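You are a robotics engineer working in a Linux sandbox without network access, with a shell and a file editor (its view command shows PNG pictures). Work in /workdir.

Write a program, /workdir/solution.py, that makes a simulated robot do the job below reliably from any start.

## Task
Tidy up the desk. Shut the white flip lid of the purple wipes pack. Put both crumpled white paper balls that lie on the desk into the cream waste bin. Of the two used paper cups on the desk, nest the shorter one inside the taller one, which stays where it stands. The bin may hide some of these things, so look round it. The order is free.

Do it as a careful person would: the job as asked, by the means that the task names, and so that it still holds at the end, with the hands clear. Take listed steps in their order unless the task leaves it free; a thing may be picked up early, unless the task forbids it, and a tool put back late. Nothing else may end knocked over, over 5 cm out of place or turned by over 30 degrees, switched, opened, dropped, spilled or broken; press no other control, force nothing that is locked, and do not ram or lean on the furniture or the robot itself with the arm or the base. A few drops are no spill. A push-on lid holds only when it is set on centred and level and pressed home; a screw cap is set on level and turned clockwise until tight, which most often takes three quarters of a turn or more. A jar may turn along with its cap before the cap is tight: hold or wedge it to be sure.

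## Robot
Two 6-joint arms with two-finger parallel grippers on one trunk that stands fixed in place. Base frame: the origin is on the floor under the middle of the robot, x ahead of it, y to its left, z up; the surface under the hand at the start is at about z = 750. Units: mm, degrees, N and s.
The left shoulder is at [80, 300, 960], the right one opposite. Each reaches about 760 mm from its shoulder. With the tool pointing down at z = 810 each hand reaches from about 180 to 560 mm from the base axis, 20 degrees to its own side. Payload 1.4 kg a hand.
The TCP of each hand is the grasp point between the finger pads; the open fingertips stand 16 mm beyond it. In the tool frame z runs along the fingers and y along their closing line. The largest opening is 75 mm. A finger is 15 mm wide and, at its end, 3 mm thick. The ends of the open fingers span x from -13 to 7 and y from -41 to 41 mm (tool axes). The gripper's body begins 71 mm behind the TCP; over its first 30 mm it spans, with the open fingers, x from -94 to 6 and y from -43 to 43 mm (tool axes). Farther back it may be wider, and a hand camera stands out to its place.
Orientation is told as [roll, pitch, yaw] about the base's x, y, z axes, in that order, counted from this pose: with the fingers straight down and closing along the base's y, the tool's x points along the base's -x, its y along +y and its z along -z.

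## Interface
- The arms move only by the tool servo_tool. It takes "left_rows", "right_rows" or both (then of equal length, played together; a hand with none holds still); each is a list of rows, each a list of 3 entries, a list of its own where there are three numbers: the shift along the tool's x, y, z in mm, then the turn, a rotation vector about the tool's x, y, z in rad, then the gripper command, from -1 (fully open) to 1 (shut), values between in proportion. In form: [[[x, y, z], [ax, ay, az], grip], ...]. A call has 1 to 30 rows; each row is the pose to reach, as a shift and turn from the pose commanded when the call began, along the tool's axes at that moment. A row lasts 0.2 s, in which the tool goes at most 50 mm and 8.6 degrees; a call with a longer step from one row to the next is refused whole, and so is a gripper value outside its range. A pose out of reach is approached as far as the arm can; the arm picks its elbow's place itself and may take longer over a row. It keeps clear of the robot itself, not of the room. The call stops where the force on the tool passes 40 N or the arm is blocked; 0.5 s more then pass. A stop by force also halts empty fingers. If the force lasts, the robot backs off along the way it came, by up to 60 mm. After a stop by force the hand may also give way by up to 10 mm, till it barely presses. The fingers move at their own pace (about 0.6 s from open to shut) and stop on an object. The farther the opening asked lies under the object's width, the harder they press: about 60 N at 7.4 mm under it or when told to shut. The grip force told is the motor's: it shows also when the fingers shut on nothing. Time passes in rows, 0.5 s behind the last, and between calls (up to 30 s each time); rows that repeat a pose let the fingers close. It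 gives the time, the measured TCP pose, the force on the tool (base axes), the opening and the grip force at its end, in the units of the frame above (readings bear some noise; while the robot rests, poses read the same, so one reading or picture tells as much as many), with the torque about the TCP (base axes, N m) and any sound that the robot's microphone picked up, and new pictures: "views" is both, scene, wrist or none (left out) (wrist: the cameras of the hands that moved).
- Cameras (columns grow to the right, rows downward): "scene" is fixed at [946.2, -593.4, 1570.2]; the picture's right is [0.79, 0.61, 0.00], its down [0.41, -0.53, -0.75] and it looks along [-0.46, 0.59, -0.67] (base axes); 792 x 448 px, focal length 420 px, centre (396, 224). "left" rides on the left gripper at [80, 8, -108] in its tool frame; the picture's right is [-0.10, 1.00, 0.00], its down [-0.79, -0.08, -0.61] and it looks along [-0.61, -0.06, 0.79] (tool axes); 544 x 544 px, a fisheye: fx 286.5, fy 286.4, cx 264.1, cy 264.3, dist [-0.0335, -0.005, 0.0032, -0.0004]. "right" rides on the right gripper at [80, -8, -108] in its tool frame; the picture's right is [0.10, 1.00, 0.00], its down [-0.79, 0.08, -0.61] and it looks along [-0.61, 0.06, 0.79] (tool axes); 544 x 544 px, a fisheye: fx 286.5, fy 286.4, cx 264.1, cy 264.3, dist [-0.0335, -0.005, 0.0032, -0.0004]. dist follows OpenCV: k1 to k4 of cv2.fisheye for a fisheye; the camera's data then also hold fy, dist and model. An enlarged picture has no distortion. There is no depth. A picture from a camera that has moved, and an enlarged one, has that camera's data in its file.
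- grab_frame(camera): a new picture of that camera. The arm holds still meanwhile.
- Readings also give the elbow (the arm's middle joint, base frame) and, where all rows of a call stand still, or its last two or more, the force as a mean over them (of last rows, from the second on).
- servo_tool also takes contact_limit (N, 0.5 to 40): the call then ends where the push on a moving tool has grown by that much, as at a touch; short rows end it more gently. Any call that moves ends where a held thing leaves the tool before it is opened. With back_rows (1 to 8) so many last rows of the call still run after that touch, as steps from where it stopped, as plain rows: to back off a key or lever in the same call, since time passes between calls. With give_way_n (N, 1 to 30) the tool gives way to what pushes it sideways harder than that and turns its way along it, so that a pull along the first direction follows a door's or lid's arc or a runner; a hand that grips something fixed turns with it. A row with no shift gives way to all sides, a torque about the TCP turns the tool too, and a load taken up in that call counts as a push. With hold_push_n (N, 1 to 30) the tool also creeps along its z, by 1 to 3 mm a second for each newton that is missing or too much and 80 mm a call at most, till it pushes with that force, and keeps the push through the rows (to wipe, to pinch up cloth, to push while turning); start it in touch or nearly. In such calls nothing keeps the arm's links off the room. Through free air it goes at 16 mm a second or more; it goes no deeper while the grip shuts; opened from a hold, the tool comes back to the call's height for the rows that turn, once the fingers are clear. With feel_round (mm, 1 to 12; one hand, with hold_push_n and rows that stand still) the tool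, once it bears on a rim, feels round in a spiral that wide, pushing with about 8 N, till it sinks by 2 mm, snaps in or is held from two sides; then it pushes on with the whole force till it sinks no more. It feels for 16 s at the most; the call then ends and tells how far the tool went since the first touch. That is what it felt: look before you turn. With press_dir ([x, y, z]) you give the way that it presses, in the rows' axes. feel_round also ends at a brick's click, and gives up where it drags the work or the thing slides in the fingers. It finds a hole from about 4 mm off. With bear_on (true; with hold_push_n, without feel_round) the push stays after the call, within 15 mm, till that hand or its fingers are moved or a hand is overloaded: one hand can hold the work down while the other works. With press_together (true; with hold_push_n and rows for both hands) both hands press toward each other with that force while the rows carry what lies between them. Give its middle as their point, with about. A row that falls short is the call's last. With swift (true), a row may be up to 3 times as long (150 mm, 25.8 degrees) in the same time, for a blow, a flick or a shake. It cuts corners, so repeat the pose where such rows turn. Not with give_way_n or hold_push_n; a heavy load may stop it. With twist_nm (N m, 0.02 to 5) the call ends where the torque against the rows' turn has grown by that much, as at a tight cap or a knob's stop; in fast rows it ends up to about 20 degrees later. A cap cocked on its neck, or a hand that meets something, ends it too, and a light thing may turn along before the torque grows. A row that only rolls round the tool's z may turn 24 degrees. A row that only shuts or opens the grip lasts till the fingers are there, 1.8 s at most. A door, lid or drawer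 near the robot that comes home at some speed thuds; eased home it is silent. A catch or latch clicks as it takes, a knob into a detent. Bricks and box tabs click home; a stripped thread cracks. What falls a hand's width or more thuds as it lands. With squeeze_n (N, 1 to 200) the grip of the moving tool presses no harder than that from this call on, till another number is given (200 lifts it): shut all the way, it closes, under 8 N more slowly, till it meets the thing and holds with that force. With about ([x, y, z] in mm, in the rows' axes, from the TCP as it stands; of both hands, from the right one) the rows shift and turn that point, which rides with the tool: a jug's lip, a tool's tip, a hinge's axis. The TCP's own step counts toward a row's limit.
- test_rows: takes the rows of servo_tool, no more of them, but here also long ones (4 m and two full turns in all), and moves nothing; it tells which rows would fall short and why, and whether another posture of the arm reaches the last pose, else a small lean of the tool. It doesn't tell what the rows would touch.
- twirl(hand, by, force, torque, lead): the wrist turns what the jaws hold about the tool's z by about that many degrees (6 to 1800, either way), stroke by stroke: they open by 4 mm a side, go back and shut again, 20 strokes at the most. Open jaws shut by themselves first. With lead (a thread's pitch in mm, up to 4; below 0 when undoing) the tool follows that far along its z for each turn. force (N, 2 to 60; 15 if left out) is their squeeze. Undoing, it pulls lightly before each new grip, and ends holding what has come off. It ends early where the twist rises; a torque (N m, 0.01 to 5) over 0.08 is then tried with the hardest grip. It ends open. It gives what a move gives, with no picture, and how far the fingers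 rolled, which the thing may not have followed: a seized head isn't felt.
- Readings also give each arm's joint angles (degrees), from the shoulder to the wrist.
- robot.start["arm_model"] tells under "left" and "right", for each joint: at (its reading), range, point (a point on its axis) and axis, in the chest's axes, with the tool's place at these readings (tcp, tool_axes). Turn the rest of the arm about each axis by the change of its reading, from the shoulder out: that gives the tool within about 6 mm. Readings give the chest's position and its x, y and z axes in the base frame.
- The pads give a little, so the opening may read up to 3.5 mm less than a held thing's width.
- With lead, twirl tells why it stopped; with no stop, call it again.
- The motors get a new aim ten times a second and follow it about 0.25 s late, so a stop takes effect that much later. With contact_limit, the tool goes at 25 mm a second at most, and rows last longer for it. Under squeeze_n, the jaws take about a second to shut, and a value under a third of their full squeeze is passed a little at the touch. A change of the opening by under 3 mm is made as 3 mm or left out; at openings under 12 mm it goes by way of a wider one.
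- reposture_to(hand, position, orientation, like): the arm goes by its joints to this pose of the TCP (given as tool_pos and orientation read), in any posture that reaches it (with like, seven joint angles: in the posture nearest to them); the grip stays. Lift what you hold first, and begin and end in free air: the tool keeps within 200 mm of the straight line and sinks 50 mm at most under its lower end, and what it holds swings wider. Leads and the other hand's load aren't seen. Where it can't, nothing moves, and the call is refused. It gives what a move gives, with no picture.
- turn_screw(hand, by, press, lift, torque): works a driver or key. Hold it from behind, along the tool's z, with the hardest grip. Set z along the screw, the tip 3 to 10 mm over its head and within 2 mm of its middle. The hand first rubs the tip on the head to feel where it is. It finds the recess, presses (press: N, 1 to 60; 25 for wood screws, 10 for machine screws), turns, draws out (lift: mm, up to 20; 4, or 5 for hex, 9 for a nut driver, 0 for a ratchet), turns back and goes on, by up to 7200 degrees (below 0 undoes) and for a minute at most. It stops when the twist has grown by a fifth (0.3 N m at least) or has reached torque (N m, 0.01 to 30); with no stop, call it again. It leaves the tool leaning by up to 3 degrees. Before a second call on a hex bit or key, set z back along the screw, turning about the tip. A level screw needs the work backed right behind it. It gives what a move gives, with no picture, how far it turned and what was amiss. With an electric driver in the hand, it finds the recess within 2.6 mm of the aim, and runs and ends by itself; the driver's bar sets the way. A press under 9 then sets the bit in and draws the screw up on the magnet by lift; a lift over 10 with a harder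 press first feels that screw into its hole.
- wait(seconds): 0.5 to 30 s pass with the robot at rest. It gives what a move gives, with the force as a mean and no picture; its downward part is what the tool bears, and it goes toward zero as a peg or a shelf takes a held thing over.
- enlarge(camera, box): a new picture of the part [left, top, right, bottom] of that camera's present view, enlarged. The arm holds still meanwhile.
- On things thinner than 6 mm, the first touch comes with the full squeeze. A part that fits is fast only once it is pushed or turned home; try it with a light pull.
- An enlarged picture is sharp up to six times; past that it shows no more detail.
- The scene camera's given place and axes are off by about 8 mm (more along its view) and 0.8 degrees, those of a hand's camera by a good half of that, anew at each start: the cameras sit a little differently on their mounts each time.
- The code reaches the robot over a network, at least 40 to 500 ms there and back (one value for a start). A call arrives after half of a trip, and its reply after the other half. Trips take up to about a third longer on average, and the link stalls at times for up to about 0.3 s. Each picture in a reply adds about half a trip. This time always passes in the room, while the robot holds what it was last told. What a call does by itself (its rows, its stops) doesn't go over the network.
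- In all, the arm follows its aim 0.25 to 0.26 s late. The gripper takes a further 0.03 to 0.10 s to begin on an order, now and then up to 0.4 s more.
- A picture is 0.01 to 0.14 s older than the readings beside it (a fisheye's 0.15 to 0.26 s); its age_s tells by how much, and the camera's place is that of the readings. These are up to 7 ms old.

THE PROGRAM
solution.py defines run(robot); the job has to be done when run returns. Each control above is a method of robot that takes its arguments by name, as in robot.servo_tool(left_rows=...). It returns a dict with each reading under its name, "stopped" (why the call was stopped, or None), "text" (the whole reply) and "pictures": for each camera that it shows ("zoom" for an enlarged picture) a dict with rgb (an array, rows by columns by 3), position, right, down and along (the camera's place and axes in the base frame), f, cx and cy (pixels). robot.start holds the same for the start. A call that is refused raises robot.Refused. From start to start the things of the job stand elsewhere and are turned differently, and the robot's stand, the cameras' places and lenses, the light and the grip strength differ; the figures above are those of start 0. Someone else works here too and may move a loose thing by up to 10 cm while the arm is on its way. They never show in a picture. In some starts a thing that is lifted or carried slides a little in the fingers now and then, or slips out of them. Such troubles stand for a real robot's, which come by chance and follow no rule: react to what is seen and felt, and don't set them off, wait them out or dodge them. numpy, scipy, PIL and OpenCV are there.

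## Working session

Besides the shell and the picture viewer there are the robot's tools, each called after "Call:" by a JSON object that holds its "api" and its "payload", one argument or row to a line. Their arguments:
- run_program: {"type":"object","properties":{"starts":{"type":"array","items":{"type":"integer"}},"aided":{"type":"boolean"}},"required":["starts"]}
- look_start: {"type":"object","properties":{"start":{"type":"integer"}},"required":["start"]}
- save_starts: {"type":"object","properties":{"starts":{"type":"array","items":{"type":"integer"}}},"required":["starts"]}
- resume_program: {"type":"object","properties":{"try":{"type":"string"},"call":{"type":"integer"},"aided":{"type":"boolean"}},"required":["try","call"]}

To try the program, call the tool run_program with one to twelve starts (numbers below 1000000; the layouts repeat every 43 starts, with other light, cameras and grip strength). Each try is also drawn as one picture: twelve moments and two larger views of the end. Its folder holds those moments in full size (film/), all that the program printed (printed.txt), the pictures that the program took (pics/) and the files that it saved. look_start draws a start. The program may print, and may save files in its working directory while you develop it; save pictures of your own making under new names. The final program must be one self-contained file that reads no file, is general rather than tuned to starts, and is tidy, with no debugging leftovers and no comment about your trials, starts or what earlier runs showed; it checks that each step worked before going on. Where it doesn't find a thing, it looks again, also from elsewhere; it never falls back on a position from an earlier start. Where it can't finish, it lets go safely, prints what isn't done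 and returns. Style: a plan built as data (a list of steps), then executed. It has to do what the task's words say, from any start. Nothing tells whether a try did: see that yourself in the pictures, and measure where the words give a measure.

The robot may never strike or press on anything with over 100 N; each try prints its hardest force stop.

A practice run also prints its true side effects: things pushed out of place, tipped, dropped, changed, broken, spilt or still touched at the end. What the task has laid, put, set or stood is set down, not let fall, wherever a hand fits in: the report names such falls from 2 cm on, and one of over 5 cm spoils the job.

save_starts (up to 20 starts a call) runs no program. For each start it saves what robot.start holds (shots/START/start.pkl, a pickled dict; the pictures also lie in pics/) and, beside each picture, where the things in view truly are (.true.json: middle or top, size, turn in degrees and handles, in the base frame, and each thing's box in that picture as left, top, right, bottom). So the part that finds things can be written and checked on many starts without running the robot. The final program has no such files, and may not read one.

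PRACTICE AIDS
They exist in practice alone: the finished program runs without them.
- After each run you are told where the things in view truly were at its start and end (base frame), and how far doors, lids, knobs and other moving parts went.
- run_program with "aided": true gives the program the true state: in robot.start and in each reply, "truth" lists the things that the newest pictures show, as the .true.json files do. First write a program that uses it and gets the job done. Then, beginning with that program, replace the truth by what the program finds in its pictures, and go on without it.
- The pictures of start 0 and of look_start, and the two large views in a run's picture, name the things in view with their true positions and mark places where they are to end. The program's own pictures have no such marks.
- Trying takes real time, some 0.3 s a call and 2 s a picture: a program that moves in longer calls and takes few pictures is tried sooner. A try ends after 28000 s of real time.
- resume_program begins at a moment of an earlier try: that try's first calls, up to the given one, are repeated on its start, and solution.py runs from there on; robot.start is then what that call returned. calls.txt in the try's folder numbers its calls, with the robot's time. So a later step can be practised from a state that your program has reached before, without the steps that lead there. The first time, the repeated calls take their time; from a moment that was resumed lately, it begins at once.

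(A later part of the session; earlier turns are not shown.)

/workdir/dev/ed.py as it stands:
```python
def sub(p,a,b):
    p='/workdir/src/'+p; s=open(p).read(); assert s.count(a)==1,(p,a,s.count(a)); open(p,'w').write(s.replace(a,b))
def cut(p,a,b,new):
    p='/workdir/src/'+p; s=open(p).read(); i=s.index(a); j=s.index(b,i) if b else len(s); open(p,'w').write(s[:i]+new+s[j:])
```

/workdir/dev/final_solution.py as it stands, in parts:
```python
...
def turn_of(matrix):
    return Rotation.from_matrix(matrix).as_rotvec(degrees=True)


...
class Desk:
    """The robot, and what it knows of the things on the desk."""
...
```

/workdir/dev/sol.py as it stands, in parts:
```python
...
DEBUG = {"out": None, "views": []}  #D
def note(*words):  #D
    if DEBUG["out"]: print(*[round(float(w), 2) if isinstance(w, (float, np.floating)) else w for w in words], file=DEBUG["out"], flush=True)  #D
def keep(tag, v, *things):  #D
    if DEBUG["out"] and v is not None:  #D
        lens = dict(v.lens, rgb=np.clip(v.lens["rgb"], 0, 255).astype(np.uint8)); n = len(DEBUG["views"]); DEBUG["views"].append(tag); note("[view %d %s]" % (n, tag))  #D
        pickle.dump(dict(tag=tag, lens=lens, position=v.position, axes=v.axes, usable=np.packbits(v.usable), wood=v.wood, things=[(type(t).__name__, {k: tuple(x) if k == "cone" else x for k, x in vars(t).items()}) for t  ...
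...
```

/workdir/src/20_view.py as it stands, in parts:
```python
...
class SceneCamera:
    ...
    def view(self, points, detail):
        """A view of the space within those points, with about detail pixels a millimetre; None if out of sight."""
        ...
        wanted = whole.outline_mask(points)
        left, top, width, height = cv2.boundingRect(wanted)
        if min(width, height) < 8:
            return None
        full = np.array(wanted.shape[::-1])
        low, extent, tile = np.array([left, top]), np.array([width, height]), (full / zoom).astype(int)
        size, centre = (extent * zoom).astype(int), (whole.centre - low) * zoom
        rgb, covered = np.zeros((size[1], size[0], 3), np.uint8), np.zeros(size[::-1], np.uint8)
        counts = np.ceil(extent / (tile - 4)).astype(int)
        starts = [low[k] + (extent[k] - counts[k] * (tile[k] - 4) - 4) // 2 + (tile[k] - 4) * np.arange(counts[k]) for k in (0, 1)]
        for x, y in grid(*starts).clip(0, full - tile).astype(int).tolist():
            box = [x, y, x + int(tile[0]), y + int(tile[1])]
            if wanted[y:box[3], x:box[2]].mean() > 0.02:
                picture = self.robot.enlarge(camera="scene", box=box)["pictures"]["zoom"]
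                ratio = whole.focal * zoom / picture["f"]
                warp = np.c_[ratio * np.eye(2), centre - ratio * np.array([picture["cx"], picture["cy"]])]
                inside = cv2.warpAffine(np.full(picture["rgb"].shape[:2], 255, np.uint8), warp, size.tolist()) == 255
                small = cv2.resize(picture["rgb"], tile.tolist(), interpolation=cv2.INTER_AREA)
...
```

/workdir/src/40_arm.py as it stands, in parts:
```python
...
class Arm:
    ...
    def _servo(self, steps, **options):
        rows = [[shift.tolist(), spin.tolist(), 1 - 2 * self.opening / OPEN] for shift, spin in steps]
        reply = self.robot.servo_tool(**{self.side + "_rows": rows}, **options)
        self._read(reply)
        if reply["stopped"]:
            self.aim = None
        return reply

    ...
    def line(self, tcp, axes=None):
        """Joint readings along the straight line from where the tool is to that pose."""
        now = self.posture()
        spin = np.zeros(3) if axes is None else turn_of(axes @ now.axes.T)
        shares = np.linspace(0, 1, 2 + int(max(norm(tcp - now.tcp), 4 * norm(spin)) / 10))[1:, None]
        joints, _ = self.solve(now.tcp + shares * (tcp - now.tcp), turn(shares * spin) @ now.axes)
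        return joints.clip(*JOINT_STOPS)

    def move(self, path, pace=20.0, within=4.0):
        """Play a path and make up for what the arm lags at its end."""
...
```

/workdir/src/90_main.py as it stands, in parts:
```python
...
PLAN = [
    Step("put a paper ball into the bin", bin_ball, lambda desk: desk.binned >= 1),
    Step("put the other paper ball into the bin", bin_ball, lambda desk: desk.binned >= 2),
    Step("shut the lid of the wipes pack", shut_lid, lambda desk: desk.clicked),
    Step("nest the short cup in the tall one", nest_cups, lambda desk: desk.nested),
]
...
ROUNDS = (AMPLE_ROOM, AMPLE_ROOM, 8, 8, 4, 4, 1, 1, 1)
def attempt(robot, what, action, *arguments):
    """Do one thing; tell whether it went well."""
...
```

```bash
cd /workdir/dev; sed -n 1341,1810p final_solution.py
```

```text
    yaw, tilt, roll = grid(span(90, 9), np.arange(5, 75, 4), span(60, 15)).T
    axes = attitude(yaw, tilt, roll)
    for depth in (0, -7, -14):
        grip = ball_grip(ball, axes, depth) + shift
        rating = desk.room(arm, ball, opening=OPEN).rate(axes, grip, grip - RUN_UP * axes[..., 2])
        awry = 0.03 * np.abs(yaw - bearing(ball.middle - arm.base)) + 0.06 * tilt + 12 * np.abs(axes[:, 2, 1])
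        score = comfort(rating) + 0.5 * depth - awry - 10 * sum(norm(old.middle - ball.middle) < 50 for old in desk.tried)
        best = score.argmax()
        yield Grip(score[best], rating[best], arm, ball, axes[best], depth)


def approach_ball(desk, grip, least_room):
    """Bring the hand before the ball.  Gives a grip that suits the ball as it shows from there."""
    arm = grip.arm
    arm.grip(OPEN)
    for _ in range(4):
        desk.room(arm).go(ball_grip(grip.thing, grip.axes, grip.depth - RUN_UP), grip.axes)
        view = desk.look(arm)
        ball = sight_ball(view, grip.thing)
        if not ball:
            break
        desk.balls[desk.balls.index(grip.thing)] = ball
        places = [ball_grip(ball, grip.axes, grip.depth - short) for short in (RUN_UP - 15, 0)]
        room = desk.room(arm, ball).rate(grip.axes[None], *places)[0]
        if room > min(grip.room - 6, 4) and norm(ball.middle - grip.thing.middle) < 15:
            return grip._replace(thing=ball)
        grip = best_grip(ball_grips(desk, arm, ball), min(least_room, 6), "a paper ball")
    desk.tried.append(grip.thing)
    raise Failed("a paper ball is not where it was")


def pick_ball(grip):
    arm, axes, ball = grip.arm, grip.axes, grip.thing
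    for short in (RUN_UP - 15, 0):
        arm.move(arm.line(ball_grip(ball, axes, grip.depth - short), axes), pace=9, within=2.5)
    arm.grip(0, rows=8, squeeze_n=BALL_SQUEEZE)
    arm.load = ball
    arm.move(arm.line(ball_grip(ball, axes, grip.depth - RUN_UP)), pace=10, within=8)
    check_hold(arm)


def check_hold(arm):
    arm.grip(0, rows=2)
    if arm.width < 6:
        arm.held = None
        raise Failed(f"the {arm.side} fingers are empty")


def plan_drop(desk, arm):
    """TCP places over the bin and in its mouth, and the tool's axes."""
    yaw, tilt, aside, sunk = grid(span(90, 10), np.arange(5, 65, 5), [0, 25, 50], [-10, 10, 30]).T
    axes, toward = attitude(yaw, tilt), bearing(desk.bin.foot - arm.base)
    inside = desk.bin.foot - aside[:, None] * heading(toward) + (BIN.height - sunk)[:, None] * UP
    above = inside + (sunk + 65)[:, None] * UP
    rating = desk.room(arm, opening=OPEN).rate(axes, inside, above)
    best = np.argmax(np.minimum(rating, 28) + 0.12 * sunk - 0.1 * aside - 0.1 * tilt - 0.03 * np.abs(yaw - toward))
    if rating[best] < 10:
        raise Failed("the bin is out of reach")
    return above[best], inside[best], axes[best]


def drop_ball(desk, arm):
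    for _ in range(3):
        above, inside, axes = plan_drop(desk, arm)
        desk.room(arm).go(above, axes, within=8)
        planned, desk.bin = desk.bin, desk.find_again(arm, desk.bin)
        if norm(desk.bin.foot - planned.foot) < 10:
            break
    else:
        raise Failed("the bin does not stay in its place")
    check_hold(arm)
    arm.move(arm.line(inside, axes), pace=12, within=8)
    arm.held = None
    arm.grip(OPEN, rows=6)
    desk.binned += 1
    arm.move(arm.line(above, axes), within=10)


def ball_touch(ball, axes):
    """The TCP that lays the fingertips on the ball's top, denting it a little."""
    return ball.middle + 13 * UP - axes @ FINGERTIP


def ball_strokes(desk, arm, ball):
    """Strokes of the shut fingers over the ball that roll it toward a place with room for a grip."""
    yaw, tilt, roll = grid(span(48, 3), np.arange(45, 85, 3), span(90, 15)).T
    room = desk.room(arm, ball, opening=0)
    for way in heading(span(80, 20) + bearing(arm.base - ball.middle)):
        for length in (40, 80, 120):
            if min(thing.gap(ball.middle + length * way) for thing in desk.things(ball)) < ball.radius + 12:
                break
            then = next(ball_grips(desk, arm, ball, length * way)).room
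            for late in (0, 9) if then >= AMPLE_ROOM else ():
                axes = attitude(yaw, tilt, roll)
                start, end = ball_touch(ball, axes) + late * way, ball_touch(ball, axes) + STROKE * way
                rating = room.rate(axes, start, start + STROKE_LIFT * UP, (start + end) / 2, end)
                best = np.argmax(comfort(rating) - 2 * np.abs(axes[:, 2, 1]))
                score = comfort(rating[best]) + comfort(then) - 0.05 * length - 0.2 * late
                places = [start[best] + STROKE_LIFT * UP, start[best], end[best], end[best] + 45 * UP]
                yield Stroke(score, rating[best], arm, ball, axes[best], places)


def make_stroke(desk, stroke):
    """Take the shut fingers through the stroke's places, then see where everything is."""
    arm, axes, desk.surveyed = stroke.arm, stroke.axes, False
    desk.tried.append(stroke.thing)
    arm.grip(0, rows=6, squeeze_n=15)
    desk.room(arm).go(stroke.places[0], axes)
    desk.look(arm)
    if stroke.thing is desk.bin:
        if norm(desk.find_again(arm, desk.bin).foot - desk.bin.foot) > 8:
            raise Failed("the bin has moved")
        desk.shoved = True
    for index, place in enumerate(stroke.places):
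        arm.move(arm.line(place, axes), pace=6, within=2.5 if index < 2 else 8)
    desk.survey()


def for_each_ball(desk, ways):
    return [way for ball in desk.balls for arm in desk.arms for way in ways(desk, arm, ball)]


def free_ball(desk, least_room):
    """Where the fingers cannot get round a ball, roll it into the open, stroke by stroke."""
    for _ in range(7):
        if any(grip.room >= least_room for grip in for_each_ball(desk, ball_grips)):
            return
        strokes = [stroke for stroke in for_each_ball(desk, ball_strokes) if stroke.room >= least_room]
        if not strokes:
            return
        make_stroke(desk, max(strokes, key=lambda stroke: stroke.score))


def bin_ball(desk, least_room):
    if desk.nested or least_room < AMPLE_ROOM:  # else the short cup, which is still to go, may be all that is in the way
        free_ball(desk, least_room)
    if not desk.balls:
        raise Failed("a paper ball is not to be found")
    grip = best_grip(for_each_ball(desk, ball_grips), least_room, "a paper ball")
    desk.surveyed = False
    grip = approach_ball(desk, grip, least_room)
    with handling(desk, grip, ball_grip(grip.thing, grip.axes, grip.depth), -RUN_UP * grip.axes[:, 2]):
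        pick_ball(grip)
        drop_ball(desk, grip.arm)
    desk.balls.remove(grip.thing)


@contextmanager
def handling(desk, grip, place, lift):
    """If the step fails with its thing still in the hand, set that down where it was taken, or else where it is."""
    arm, desk.surveyed = grip.arm, False
    desk.tried.append(grip.thing)
    try:
        yield
    except Failed:
        if arm.held:
            check_hold(arm)
            try:
                desk.room(arm).go(place + lift, grip.axes)
            except Failed:
                place = np.r_[arm.posture().tcp[:2], place[2]]
            arm.play(arm.line(place), pace=5, contact_limit=20)
            let_go(arm, grip.axes[:, 2] if isinstance(arm.held, Ball) else heading(bearing(grip.axes[:, 2])))
        raise


def let_go(arm, approach):
    """Open the fingers, and draw them back the way they came."""
    arm.held = None
    arm.grip(OPEN, rows=6)
    arm.move(arm.line(arm.posture().tcp - 55 * approach), pace=6, within=8)


# ---------------------------------------------------------------- nesting the cups

CUP_SQUEEZE = 3.5
SEAT = 12.0  # how high the fingertips are over the tall cup's rim when they let go
HOVER, NESTED_DEPTH = 20.0, 52.0  # how high the short cup's foot is over that rim at first, and how far it goes in at most
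SHOVE, SHOVE_GAP, SHOVE_HEIGHT = 30.0, 28.0, 55.0  # how far the bin may be slid, from how far off, and at what height


def cup_grip(cup, axes, depth):
    """The TCP that puts the fingertips just past the cup's axis, that far under its rim."""
    return cup.foot + UP * (cup.cone.height - depth) + heading(bearing(axes[..., 2])) - axes @ FINGERTIP


def rate_placing(room, axes, place, hover):
    """For each tool attitude, the room at the tall cup, and the twist about that cup that suits the hover over it.

    place gives the TCP for tool attitudes and a height of the fingertips over the rim."""
    seat, twists = place(axes, SEAT), span(8, 4)
    seated = room.rate(axes, seat, seat - 55 * heading(bearing(axes[..., 2])))
    hovering = np.array([room.rate(twisted, place(twisted, hover)) for twisted in rot(2, twists)[:, None] @ axes])
    choice = np.argmax(comfort(hovering) - 0.3 * np.abs(twists)[:, None], 0)
    return np.minimum(seated, hovering[choice, np.arange(len(axes))]), twists[choice]


def cup_grips(desk, arm):
    """Grips on the short cup from the side, so tilted that the hand also reaches the tall cup with it."""
    yaws, tilts = span(85, 2.5), np.arange(46, 89, 2)
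    yaw, tilt = grid(yaws, tilts).T
    axes, back = attitude(yaw, tilt), heading(yaw)
    placing, _ = rate_placing(desk.room(arm, desk.short, desk.tall, opening=OPEN), axes,
                              lambda turned, height: cup_grip(desk.tall, turned, -height), SEAT + 70)
    placing = placing.reshape(len(yaws), -1).max(0)
    lean = np.abs(tilts - tilts[:, None])
    choice = np.argmax(comfort(placing) - np.where(lean > 14, np.inf, 0.7 * lean), 1)
    placing, lean = np.tile(placing[choice], len(yaws)), np.tile(np.abs(tilts - tilts[choice]), len(yaws))
    for depth in (38, 33, 28, 22):
        grip = cup_grip(desk.short, axes, depth)
        picking = desk.room(arm, desk.short, opening=OPEN).rate(axes, grip, grip - 65 * back, grip + UP * 40)
        room = np.minimum(picking, placing)
        awry = 0.7 * lean + 0.03 * np.abs(yaw - bearing(desk.short.foot - arm.base)) + 0.06 * np.abs(tilt - 66)
        score = comfort(room) + 0.1 * np.minimum(picking, 30) + 0.2 * depth - awry
        best = score.argmax()
        yield Grip(score[best], room[best], arm, desk.short, axes[best], depth)


def all_cup_grips(desk):
    if not (desk.short and desk.tall):
        raise Failed("a cup is not to be found")
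    return [grip for arm in desk.arms for grip in cup_grips(desk, arm)]


def bin_shoves(desk):
    """Strokes low on the bin's wall that slide it a little out of the way to the cups."""
    axes = attitude(*grid(span(85, 5), np.arange(35, 85, 5)).T)
    for way in heading(np.arange(0, 360, 22.5)):
        after = copy(desk)
        after.bin = Vessel(BIN, desk.bin.foot + SHOVE * way)
        if min(after.bin.gap(thing.outline()).min() for thing in desk.things(desk.bin)) < 10:
            continue
        wall = desk.bin.foot + SHOVE_HEIGHT * UP - way * np.interp(SHOVE_HEIGHT, [0, BIN.height], [BIN.foot, BIN.wall])
        touch = wall - axes @ [0, 0, 16]
        places = np.array([touch + length * way for length in (-SHOVE_GAP, 0, SHOVE, SHOVE - SHOVE_GAP)])
        for arm in desk.arms:
            rating = np.min([desk.room(arm, opening=0).rate(axes, places[0]), after.room(arm, opening=0).rate(axes, places[3]),
                             desk.room(arm, desk.bin, opening=0).rate(axes, places[2])], 0)
            best = np.argmax(rating + 3 * axes[..., 2] @ way)
            if rating[best] >= SHOVE_GAP - 9:  # the fingertips meet the bin before any other part does
                then = max(grip.room for grip in all_cup_grips(after))
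                yield Stroke(then, then, arm, desk.bin, axes[best], places[:, best])


def sight_cup(view, cup, doubt):
    """A standing cup as a hand's camera shows it from near by; None where it is no longer there."""
    rough, _ = fit_vessel(view, cup, [doubt, doubt, 4, 0, 0])
    seen, share = fit_vessel(view, rough, [4, 4, 4, 1, 1], search=False)
    return Vessel(cup.cone, seen.middle - UP * cup.cone.height / 2) if share > 0.62 else None


def fit_held(view, cup, width):
    """Fit a held cup, which the fingers squeeze to an oval of their width.

    Most likely it sits as before; the farther it would have slid or swung, the less credit a fit gets."""
    fits, pads = [], cup.place(UP * 65)
    shifted = [(slide, swing, 1, -0.1) for slide, swing in grid([0, 20, -15], [0, 12, -12])[1:]]
    for slide, swing, doubt, credit in [(0, 0, 0.25, 0.1), (0, 0, 1, 0), *shifted]:
        swung = turn(swing * cup.lean[:, 1])
        guess = cup.moved(pads - swung @ pads - slide * UP, swung)
        for squash in 1 - width / 70 + np.array([-0.03, 0, 0.03]):
            guess.oval = (1 + squash / 2.5, 1 - squash, 1)
            seen, share = fit_vessel(view, guess, doubt * np.array([6, 3, 12, 3, 8]))
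            fits.append((seen, share + credit))
        if max(share for _, share in fits) > 0.85:
            break
    return max(fits, key=lambda fit: fit[1])


def sight_held(arm):
    """See how the cup sits in the fingers."""
    check_hold(arm)
    view, cup = arm.view(), arm.load
    seen, share = fit_held(view, cup, arm.width)
    if share > 0.6:
        arm.load = seen


def pick_cup(desk, grip):
    arm, axes, cup = grip.arm, grip.axes, grip.thing
    yaw = bearing(axes[:, 2])
    arm.grip(OPEN)
    desk.room(arm).go(cup_grip(cup, axes, grip.depth - 5) - 65 * heading(yaw), axes)
    desk.look(arm)
    for short, doubt in ((36, 14), (14, 6), (0, 5)):
        cup = sight_cup(arm.view(), cup, doubt)
        if not cup:
            raise Failed("the short cup is not where it was")
        arm.move(arm.line(cup_grip(cup, axes, grip.depth) - short * heading(yaw), axes), pace=7, within=2.5)
    cup = sight_cup(arm.view(), cup, 5) or cup
    off = (cup_grip(cup, axes, grip.depth) - arm.posture().tcp) @ rot(2, yaw)
    arm.grip(0, rows=8, squeeze_n=CUP_SQUEEZE)
    arm.load = Vessel(cup.cone, cup.foot - off[1] * heading(yaw + 90), rot(2, yaw))
    arm.move(arm.line(arm.posture().tcp + UP * 30), pace=8, within=8)
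    sight_held(arm)


def over_tall(tall, held, axes, height):
    """The TCP that puts the held cup on the tall one's axis, with the fingertips that high over its rim."""
    tip, inside = axes @ FINGERTIP, axes @ held.place(UP * 20)
    return np.concatenate([tall.foot[:2] - inside[..., :2], tall.foot[2] + tall.cone.height + height - tip[..., 2:]], -1)


def hanging(held):
    """How far the held cup's foot is under the fingertips."""
    return held.local(FINGERTIP)[2]


def plan_hover(desk, arm):
    """Tool axes with which the held cup hangs upright, or nearly, over the tall one and can go down into it."""
    upright = turn(np.degrees(np.cross(arm.load.lean[:, 2], UP))) @ arm.posture().axes
    yaw, lean = grid(span(85, 2.5), span(14, 1)).T
    axes = rot(2, yaw) @ rot(1, lean) @ rot(2, -bearing(upright[:, 2])) @ upright
    rating, twist = rate_placing(desk.room(arm, desk.tall, opening=OPEN), axes,
                                 partial(over_tall, desk.tall, arm.held), hanging(arm.held) + HOVER)
    awry = 0.7 * np.abs(lean) + 0.1 * np.abs(twist) + 0.03 * np.abs(yaw - bearing(desk.tall.foot - arm.base))
    best = np.argmax(comfort(rating) - awry)
    if rating[best] < -3:
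        raise Failed("the tall cup is out of reach")
    return rot(2, twist[best]) @ axes[best]


def hover_cup(desk, arm):
    """Bring the held cup over the tall one.  Gives that as the hand sees it, and the tool's axes."""
    for leeway in (4, 8, 12, 16):
        axes, before = plan_hover(desk, arm), arm.held
        desk.room(arm).go(over_tall(desk.tall, arm.held, axes, hanging(arm.held) + HOVER), axes, within=6)
        sight_held(arm)
        tall = sight_cup(arm.view().without([arm.load]), desk.tall, 16)
        if not tall:
            desk.tall = desk.find_again(arm, desk.tall)
        elif norm(turn_of(before.lean.T @ arm.held.lean)) < leeway:
            return tall, axes
    raise Failed("the cups do not keep their places")


def sink_cup(desk, arm, tall, axes):
    """Lower the held cup into the tall one, with a look before each stage, and let go."""
    room, twists, foot = desk.room(arm, desk.tall, opening=OPEN), span(10, 1), hanging(arm.held)
    seat = max(SEAT, foot - NESTED_DEPTH)
    for height in (foot + 6, foot - 12, (foot - 12 + seat) / 2, seat):
        twisted = rot(2, twists) @ axes
        rating = room.rate(twisted, over_tall(tall, arm.held, twisted, height))
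        axes = twisted[np.argmax(comfort(rating) - 0.3 * np.abs(twists))]
        arm.move(arm.line(over_tall(tall, arm.held, axes, height), axes), pace=5, within=3.5)
        tall = sight_cup(arm.view().without([arm.load]), tall, 6) or tall
    let_go(arm, heading(bearing(axes[:, 2])))
    return tall


def sight_stack(view, tall):
    """The nested cups, where a hand's camera shows the short cup's rim over the tall one's; else None."""
    tall = sight_cup(view, tall, 14) or tall
    inner, share = fit_vessel(view.without([tall], 1), Vessel(SHORT_CUP, tall.foot + 43 * UP), [4, 4, 9, 1, 1])
    height = inner.foot[2] - tall.foot[2] + SHORT_CUP.height
    return Vessel(min(STACKS, key=lambda cone: abs(cone.height - height)), tall.foot) if share > 0.68 else None


def nest_cups(desk, least_room):
    grips = all_cup_grips(desk)
    if max(grip.room for grip in grips) < least_room < AMPLE_ROOM and not desk.shoved:
        make_stroke(desk, best_grip(bin_shoves(desk), least_room, "the cups"))
        grips = all_cup_grips(desk)
    grip = best_grip(grips, least_room, "the cups")
    with handling(desk, grip, cup_grip(grip.thing, grip.axes, grip.depth), 30 * UP):
        pick_cup(desk, grip)
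        tall = sink_cup(desk, grip.arm, *hover_cup(desk, grip.arm))
    stack = sight_stack(grip.arm.view(), tall)
    desk.short, desk.tall, desk.let_in, desk.nested = None, stack or Vessel(STACKS[-1], tall.foot), True, bool(stack)
    desk.survey()
    if not desk.nested:
        raise Failed("the short cup does not sit in the tall one")


# ---------------------------------------------------------------- shutting the lid

# The way of the fingertips, from the hinge: across the pack and up.  It starts behind the lid and ends on it.
LID_SWEEP = np.array([[0, 46, 47], [0, -4, 42], [0, -36, 34], [0, -43, 14], [0, -43, 3]], float)
LID_PRESSES = (14, 26, 40, 55, 70, 85)  # how far the hand is aimed into the lid, in turn, till the catch clicks


def lid_sweep(pack, axes):
    return [pack.place(Pack.HINGE + point) - axes @ [3, 0, 16] for point in LID_SWEEP]


def lid_grips(desk, arm):
    pack = desk.pack
    yaw, tilt = grid(span(60, 5), np.arange(10, 60, 2.5)).T
    axes = attitude(yaw, tilt)
    sweep = lid_sweep(pack, axes)
    rating = desk.room(arm, pack, opening=0).rate(axes, *sweep, sweep[-1] - 30 * UP, sweep[-1] + 50 * UP)
    rating = np.minimum(rating, desk.room(arm, opening=0).rate(axes, sweep[0], lid_lookout(pack, axes)))
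    score = np.minimum(rating, 25) - 0.1 * tilt - 6 * np.abs(np.sin(np.radians(yaw - pack.yaw)))
    best = score.argmax()
    yield Grip(score[best], rating[best], arm, pack, axes[best], 0)


def lid_lookout(pack, axes):
    return lid_sweep(pack, axes)[0] + 55 * heading(pack.yaw + 90) - 25 * axes[..., 2]


def press_lid(arm, touch, axes):
    """Press straight down on the lid, ever harder, till its catch clicks.  The soft arm gives way up and ahead."""
    give = UP + 0.5 * axes[:, 2] * [1, 1, 0]
    for depth in LID_PRESSES:
        aim = touch - depth * give
        reply = arm.play([arm.solve(aim, axes)[0]], pace=3, contact_limit=25)
        if "click" in reply["text"]:
            return True
        lag = arm.posture().tcp - aim
        give = np.r_[(lag[:2] / max(lag[2], depth)).clip(-0.7, 0.7), 1]
    return False


def shut_lid(desk, least_room):
    if not desk.pack:
        raise Failed("the wipes pack is not to be found")
    grip = best_grip([grip for arm in desk.arms for grip in lid_grips(desk, arm)], least_room, "the wipes pack")
    arm, axes, pack, desk.surveyed = grip.arm, grip.axes, grip.thing, False
    desk.tried.append(pack)
    arm.grip(0, rows=6, squeeze_n=15)
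    desk.room(arm).go(lid_lookout(pack, axes), axes)
    view = desk.look(arm)
    pack = sight_pack(view, pack)
    if not pack:
        raise Failed("the wipes pack is not where it was")
    *swing, touch = lid_sweep(pack, axes)
    for place in swing:
        arm.move(arm.line(place, axes), pace=8, within=5)
    desk.pack = Pack(pack.foot, pack.yaw, lid_open=False)
    desk.clicked = press_lid(arm, touch, axes)
    arm.move(arm.line(touch + 50 * UP, axes), pace=10, within=10)
    if not desk.clicked:
        raise Failed("the lid's catch did not click")


# ---------------------------------------------------------------- the job

Step = namedtuple("Step", "what act done")
PLAN = [
    Step("put a paper ball into the bin", bin_ball, lambda desk: desk.binned >= 1),
    Step("put the other paper ball into the bin", bin_ball, lambda desk: desk.binned >= 2),
    Step("shut the lid of the wipes pack", shut_lid, lambda desk: desk.clicked),
    Step("nest the short cup in the tall one", nest_cups, lambda desk: desk.nested),
]
# The plan is gone through once for each of these.  A step that has less room than this waits for a later round.
ROUNDS = (AMPLE_ROOM, AMPLE_ROOM, 8, 8, 4, 4, 1, 1, 1)


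def attempt(robot, what, action, *arguments):
    """Do one thing; tell whether it went well."""
    try:
        action(*arguments)
    except (Failed, robot.Refused) as trouble:
        print(f"Could not {what} this time: {trouble}.")
        return False
    return True


def run(robot):
    desk = Desk(robot)
    for least_room in ROUNDS:
        for step in PLAN:
            if desk.surveyed or attempt(robot, "look over the desk", desk.survey):
                if not step.done(desk):
                    attempt(robot, step.what, step.act, desk, least_room)
    left = [step.what for step in PLAN if not step.done(desk)]
    print("Not done: " + "; ".join(left) + "." if left else "The desk is tidy.")
```

```bash
cd /workdir; cat dev/ed.py; grep -n "reply = self._servo(zip" -A6 src/40_arm.py; cat src/90_main.py; grep -n "def handling" -B2 -A22 src/65_balls.py; grep -n "def make_stroke" -A20 src/65_balls.py; awk 'length>130' dev/final_solution.py
```

```text
def sub(p,a,b):
    p='/workdir/src/'+p; s=open(p).read(); assert s.count(a)==1,(p,a,s.count(a)); open(p,'w').write(s.replace(a,b))
def cut(p,a,b,new):
    p='/workdir/src/'+p; s=open(p).read(); i=s.index(a); j=s.index(b,i) if b else len(s); open(p,'w').write(s[:i]+new+s[j:])
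257:        reply = self._servo(zip((tool.tcp[rows] - tool.tcp[0]) @ tool.axes[0],
258-                                np.radians(turn_of(tool.axes[0].T @ tool.axes[rows]))), **options)
259-        note("  play", count, "want", path[-1] - before, "left", path[-1] - self.joints, self.posture(path[-1]).tcp - self.posture().tcp, "at", self.joints[1:3], reply["stopped"] or "") if DEBUG.get("play") else 0  #D
260-        return reply
261-
262-    def line(self, tcp, axes=None):
263-        """Joint readings along the straight line from where the tool is to that pose."""
# ---------------------------------------------------------------- the job

Step = namedtuple("Step", "what act done")
PLAN = [
    Step("put a paper ball into the bin", bin_ball, lambda desk: desk.binned >= 1),
    Step("put the other paper ball into the bin", bin_ball, lambda desk: desk.binned >= 2),
    Step("shut the lid of the wipes pack", shut_lid, lambda desk: desk.clicked),
    Step("nest the short cup in the tall one", nest_cups, lambda desk: desk.nested),
]
# The plan is gone through once for each of these.  A step that has less room than this waits for a later round.
ROUNDS = (AMPLE_ROOM, AMPLE_ROOM, 8, 8, 4, 4, 1, 1, 1)


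def attempt(robot, what, action, *arguments):
    """Do one thing; tell whether it went well."""
    try:
        note("==", what, *arguments[1:])  #D
        action(*arguments)
    except (Failed, robot.Refused) as trouble:
        print(f"Could not {what} this time: {trouble}.")
        note("FAILED", what, trouble)  #D
        return False
    return True


def run(robot):
    DEBUG["out"] = open("out.txt", "w")  #D
    desk = Desk(robot)
    for least_room in ROUNDS:
        for step in PLAN:
            if desk.surveyed or attempt(robot, "look over the desk", desk.survey):
                if not step.done(desk):
                    attempt(robot, step.what, step.act, desk, least_room)
    left = [step.what for step in PLAN if not step.done(desk)]
    print("Not done: " + "; ".join(left) + "." if left else "The desk is tidy.")
    import resource; note("END", left, time.process_time(), resource.getrusage(0).ru_maxrss >> 10)  #D
187-
188-@contextmanager
189:def handling(desk, grip, place, lift):
190-    """If the step fails with its thing still in the hand, set that down where it was taken, or else where it is."""
191-    arm, desk.surveyed = grip.arm, False
192-    desk.tried.append(grip.thing)
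193-    try:
194-        yield
195-    except Failed as trouble:
196-        note("trouble", trouble)  #D
197-        if arm.held:
198-            check_hold(arm)
199-            try:
200-                desk.room(arm).go(place + lift, grip.axes)
201-            except Failed:
202-                place = np.r_[arm.posture().tcp[:2], place[2]]
203-            arm.play(arm.line(place), pace=5, contact_limit=20)
204-            let_go(arm, grip.axes[:, 2] if isinstance(arm.held, Ball) else heading(bearing(grip.axes[:, 2])))
205-        raise
206-
207-
208-def let_go(arm, approach):
209-    """Open the fingers, and draw them back the way they came."""
210-    arm.held = None
211-    arm.grip(OPEN, rows=6)
141:def make_stroke(desk, stroke):
142-    """Take the shut fingers through the stroke's places, then see where everything is."""
143-    arm, axes, desk.surveyed = stroke.arm, stroke.axes, False
144-    note("stroke", stroke.places, stroke.room)  #D
145-    desk.tried.append(stroke.thing)
146-    arm.grip(0, rows=6, squeeze_n=15)
147-    desk.room(arm).go(stroke.places[0], axes)
148-    desk.look(arm)
149-    if stroke.thing is desk.bin:
150-        if norm(desk.find_again(arm, desk.bin).foot - desk.bin.foot) > 8:
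151-            raise Failed("the bin has moved")
152-        desk.shoved = True
153-    for index, place in enumerate(stroke.places):
154-        arm.move(arm.line(place, axes), pace=6, within=2.5 if index < 2 else 8)
155-        keep("stroke", arm.view(), stroke.thing) if index == 1 else 0  #D
156-    desk.survey()
157-
158-
159-def for_each_ball(desk, ways):
160-    return [way for ball in desk.balls for arm in desk.arms for way in ways(desk, arm, ball)]
161-
        starts = [low[k] + (extent[k] - counts[k] * (tile[k] - 4) - 4) // 2 + (tile[k] - 4) * np.arange(counts[k]) for k in (0, 1)]
```

```bash
cd /workdir/dev; cat > /tmp/e.py <<'EOF'
from ed import *
cut('40_arm.py','        reply = self._servo(zip(','    def line(self','''        shifts, spins = (tool.tcp[rows] - tool.tcp[0]) @ tool.axes[0], turn_of(tool.axes[0].T @ tool.axes[rows])
        return self._servo(zip(shifts, np.radians(spins)), **options)

''')
sub('20_view.py','''        starts = [low[k] + (extent[k] - counts[k] * (tile[k] - 4) - 4) // 2 + (tile[k] - 4) * np.arange(counts[k]) for k in (0, 1)]
''','''        first = low + (extent - counts * stride - 4) // 2
        starts = [first[k] + stride[k] * np.arange(counts[k]) for k in (0, 1)]
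''')
sub('20_view.py','''        counts = np.ceil(extent / (tile - 4)).astype(int)
''','''        stride = tile - 4
        counts = np.ceil(extent / stride).astype(int)
''')
sub('65_balls.py','''    except Failed as trouble:
        note("trouble", trouble)  #D
''','''    except Exception as trouble:
        note("trouble", trouble)  #D
''')
sub('65_balls.py','''    for index, place in enumerate(stroke.places):
        arm.move(arm.line(place, axes), pace=6, within=2.5 if index < 2 else 8)
        keep("stroke", arm.view(), stroke.thing) if index == 1 else 0  #D
''','''    for place, within in zip(stroke.places, (2.5, 2.5, 8, 8)):
        arm.move(arm.line(place, axes), pace=6, within=within)
''')
cut('90_main.py','def attempt(',None,'''def attempt(what, action, *arguments):
    """Do one thing; tell whether it went well."""
    try:
        note("==", what, *arguments[1:])  #D
        action(*arguments)
    except Exception as trouble:
        print(f"Could not {what} this time: {trouble}.")
        note("FAILED", what, trouble, "" if isinstance(trouble, Failed) else __import__("traceback").format_exc())  #D
        return False
    return True


def take_stock(desk):
    """Unless nothing has been touched since the last time, draw the hands back and look over the desk."""
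    return desk.surveyed or attempt("look over the desk", desk.survey)


def run(robot):
    DEBUG["out"] = open("out.txt", "w")  #D
    desk = Desk(robot)
    for least_room in ROUNDS:
        for step in PLAN:
            if take_stock(desk) and not step.done(desk):
                attempt(step.what, step.act, desk, least_room)
    take_stock(desk)
    left = [step.what for step in PLAN if not step.done(desk)]
    print("Not done: " + "; ".join(left) + "." if left else "The desk is tidy.")
    import resource; note("END", left, time.process_time(), resource.getrusage(0).ru_maxrss >> 10)  #D
''')
EOF
PYTHONPATH=. python3 /tmp/e.py; grep -n "#D" ../src/40_arm.py; sed -i "s/('    except Failed as trouble:\\\\n        if arm.held','    except Failed:\\\\n        if arm.held')/('    except Exception as trouble:\\\\n        if arm.held','    except Exception:\\\\n        if arm.held')/" final.py; python3 final.py; cat tail_play.py; cat build.sh; grep -n "attempt(" *.py | grep -v good_ | grep -v final_sol | head
```

```text
222:            note("anchor refused", refusal)  #D
224:        note("  anchor", self.joints - self.aim)  #D
244:        before = self.joints  #D
1814 lines; longest 130 ; over 130: 0
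DEBUG["play"] = True
#!/bin/bash
# build.sh [tail files]: solution.py = src/* + tails ; dev/sol.py = src/* only
cd /workdir; cat src/*.py > dev/sol.py; cat src/*.py "$@" > solution.py; python3 -m py_compile solution.py
sol.py:1835:def attempt(robot, what, action, *arguments):
sol.py:1852:            if desk.surveyed or attempt(robot, "look over the desk", desk.survey):
sol.py:1854:                    attempt(robot, step.what, step.act, desk, least_room)
```

```bash
cd /workdir/dev; sed -i '/before = self.joints  #D/d' ../src/40_arm.py; python3 final.py && cp final_solution.py ../solution.py && python3 -m py_compile ../solution.py && cp final_solution.py final_048.py; python3 -m pyflakes ../solution.py 2>/dev/null | head; tail -40 ../solution.py
```

```text
1814 lines; longest 130 ; over 130: 0
        raise Failed("the lid's catch did not click")


# ---------------------------------------------------------------- the job

Step = namedtuple("Step", "what act done")
PLAN = [
    Step("put a paper ball into the bin", bin_ball, lambda desk: desk.binned >= 1),
    Step("put the other paper ball into the bin", bin_ball, lambda desk: desk.binned >= 2),
    Step("shut the lid of the wipes pack", shut_lid, lambda desk: desk.clicked),
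    Step("nest the short cup in the tall one", nest_cups, lambda desk: desk.nested),
]
# The plan is gone through once for each of these.  A step that has less room than this waits for a later round.
ROUNDS = (AMPLE_ROOM, AMPLE_ROOM, 8, 8, 4, 4, 1, 1, 1)


def attempt(what, action, *arguments):
    """Do one thing; tell whether it went well."""
    try:
        action(*arguments)
    except Exception as trouble:
        print(f"Could not {what} this time: {trouble}.")
        return False
    return True


def take_stock(desk):
    """Unless nothing has been touched since the last time, draw the hands back and look over the desk."""
    return desk.surveyed or attempt("look over the desk", desk.survey)


def run(robot):
    desk = Desk(robot)
    for least_room in ROUNDS:
        for step in PLAN:
            if take_stock(desk) and not step.done(desk):
                attempt(step.what, step.act, desk, least_room)
    take_stock(desk)
    left = [step.what for step in PLAN if not step.done(desk)]
    print("Not done: " + "; ".join(left) + "." if left else "The desk is tidy.")
```

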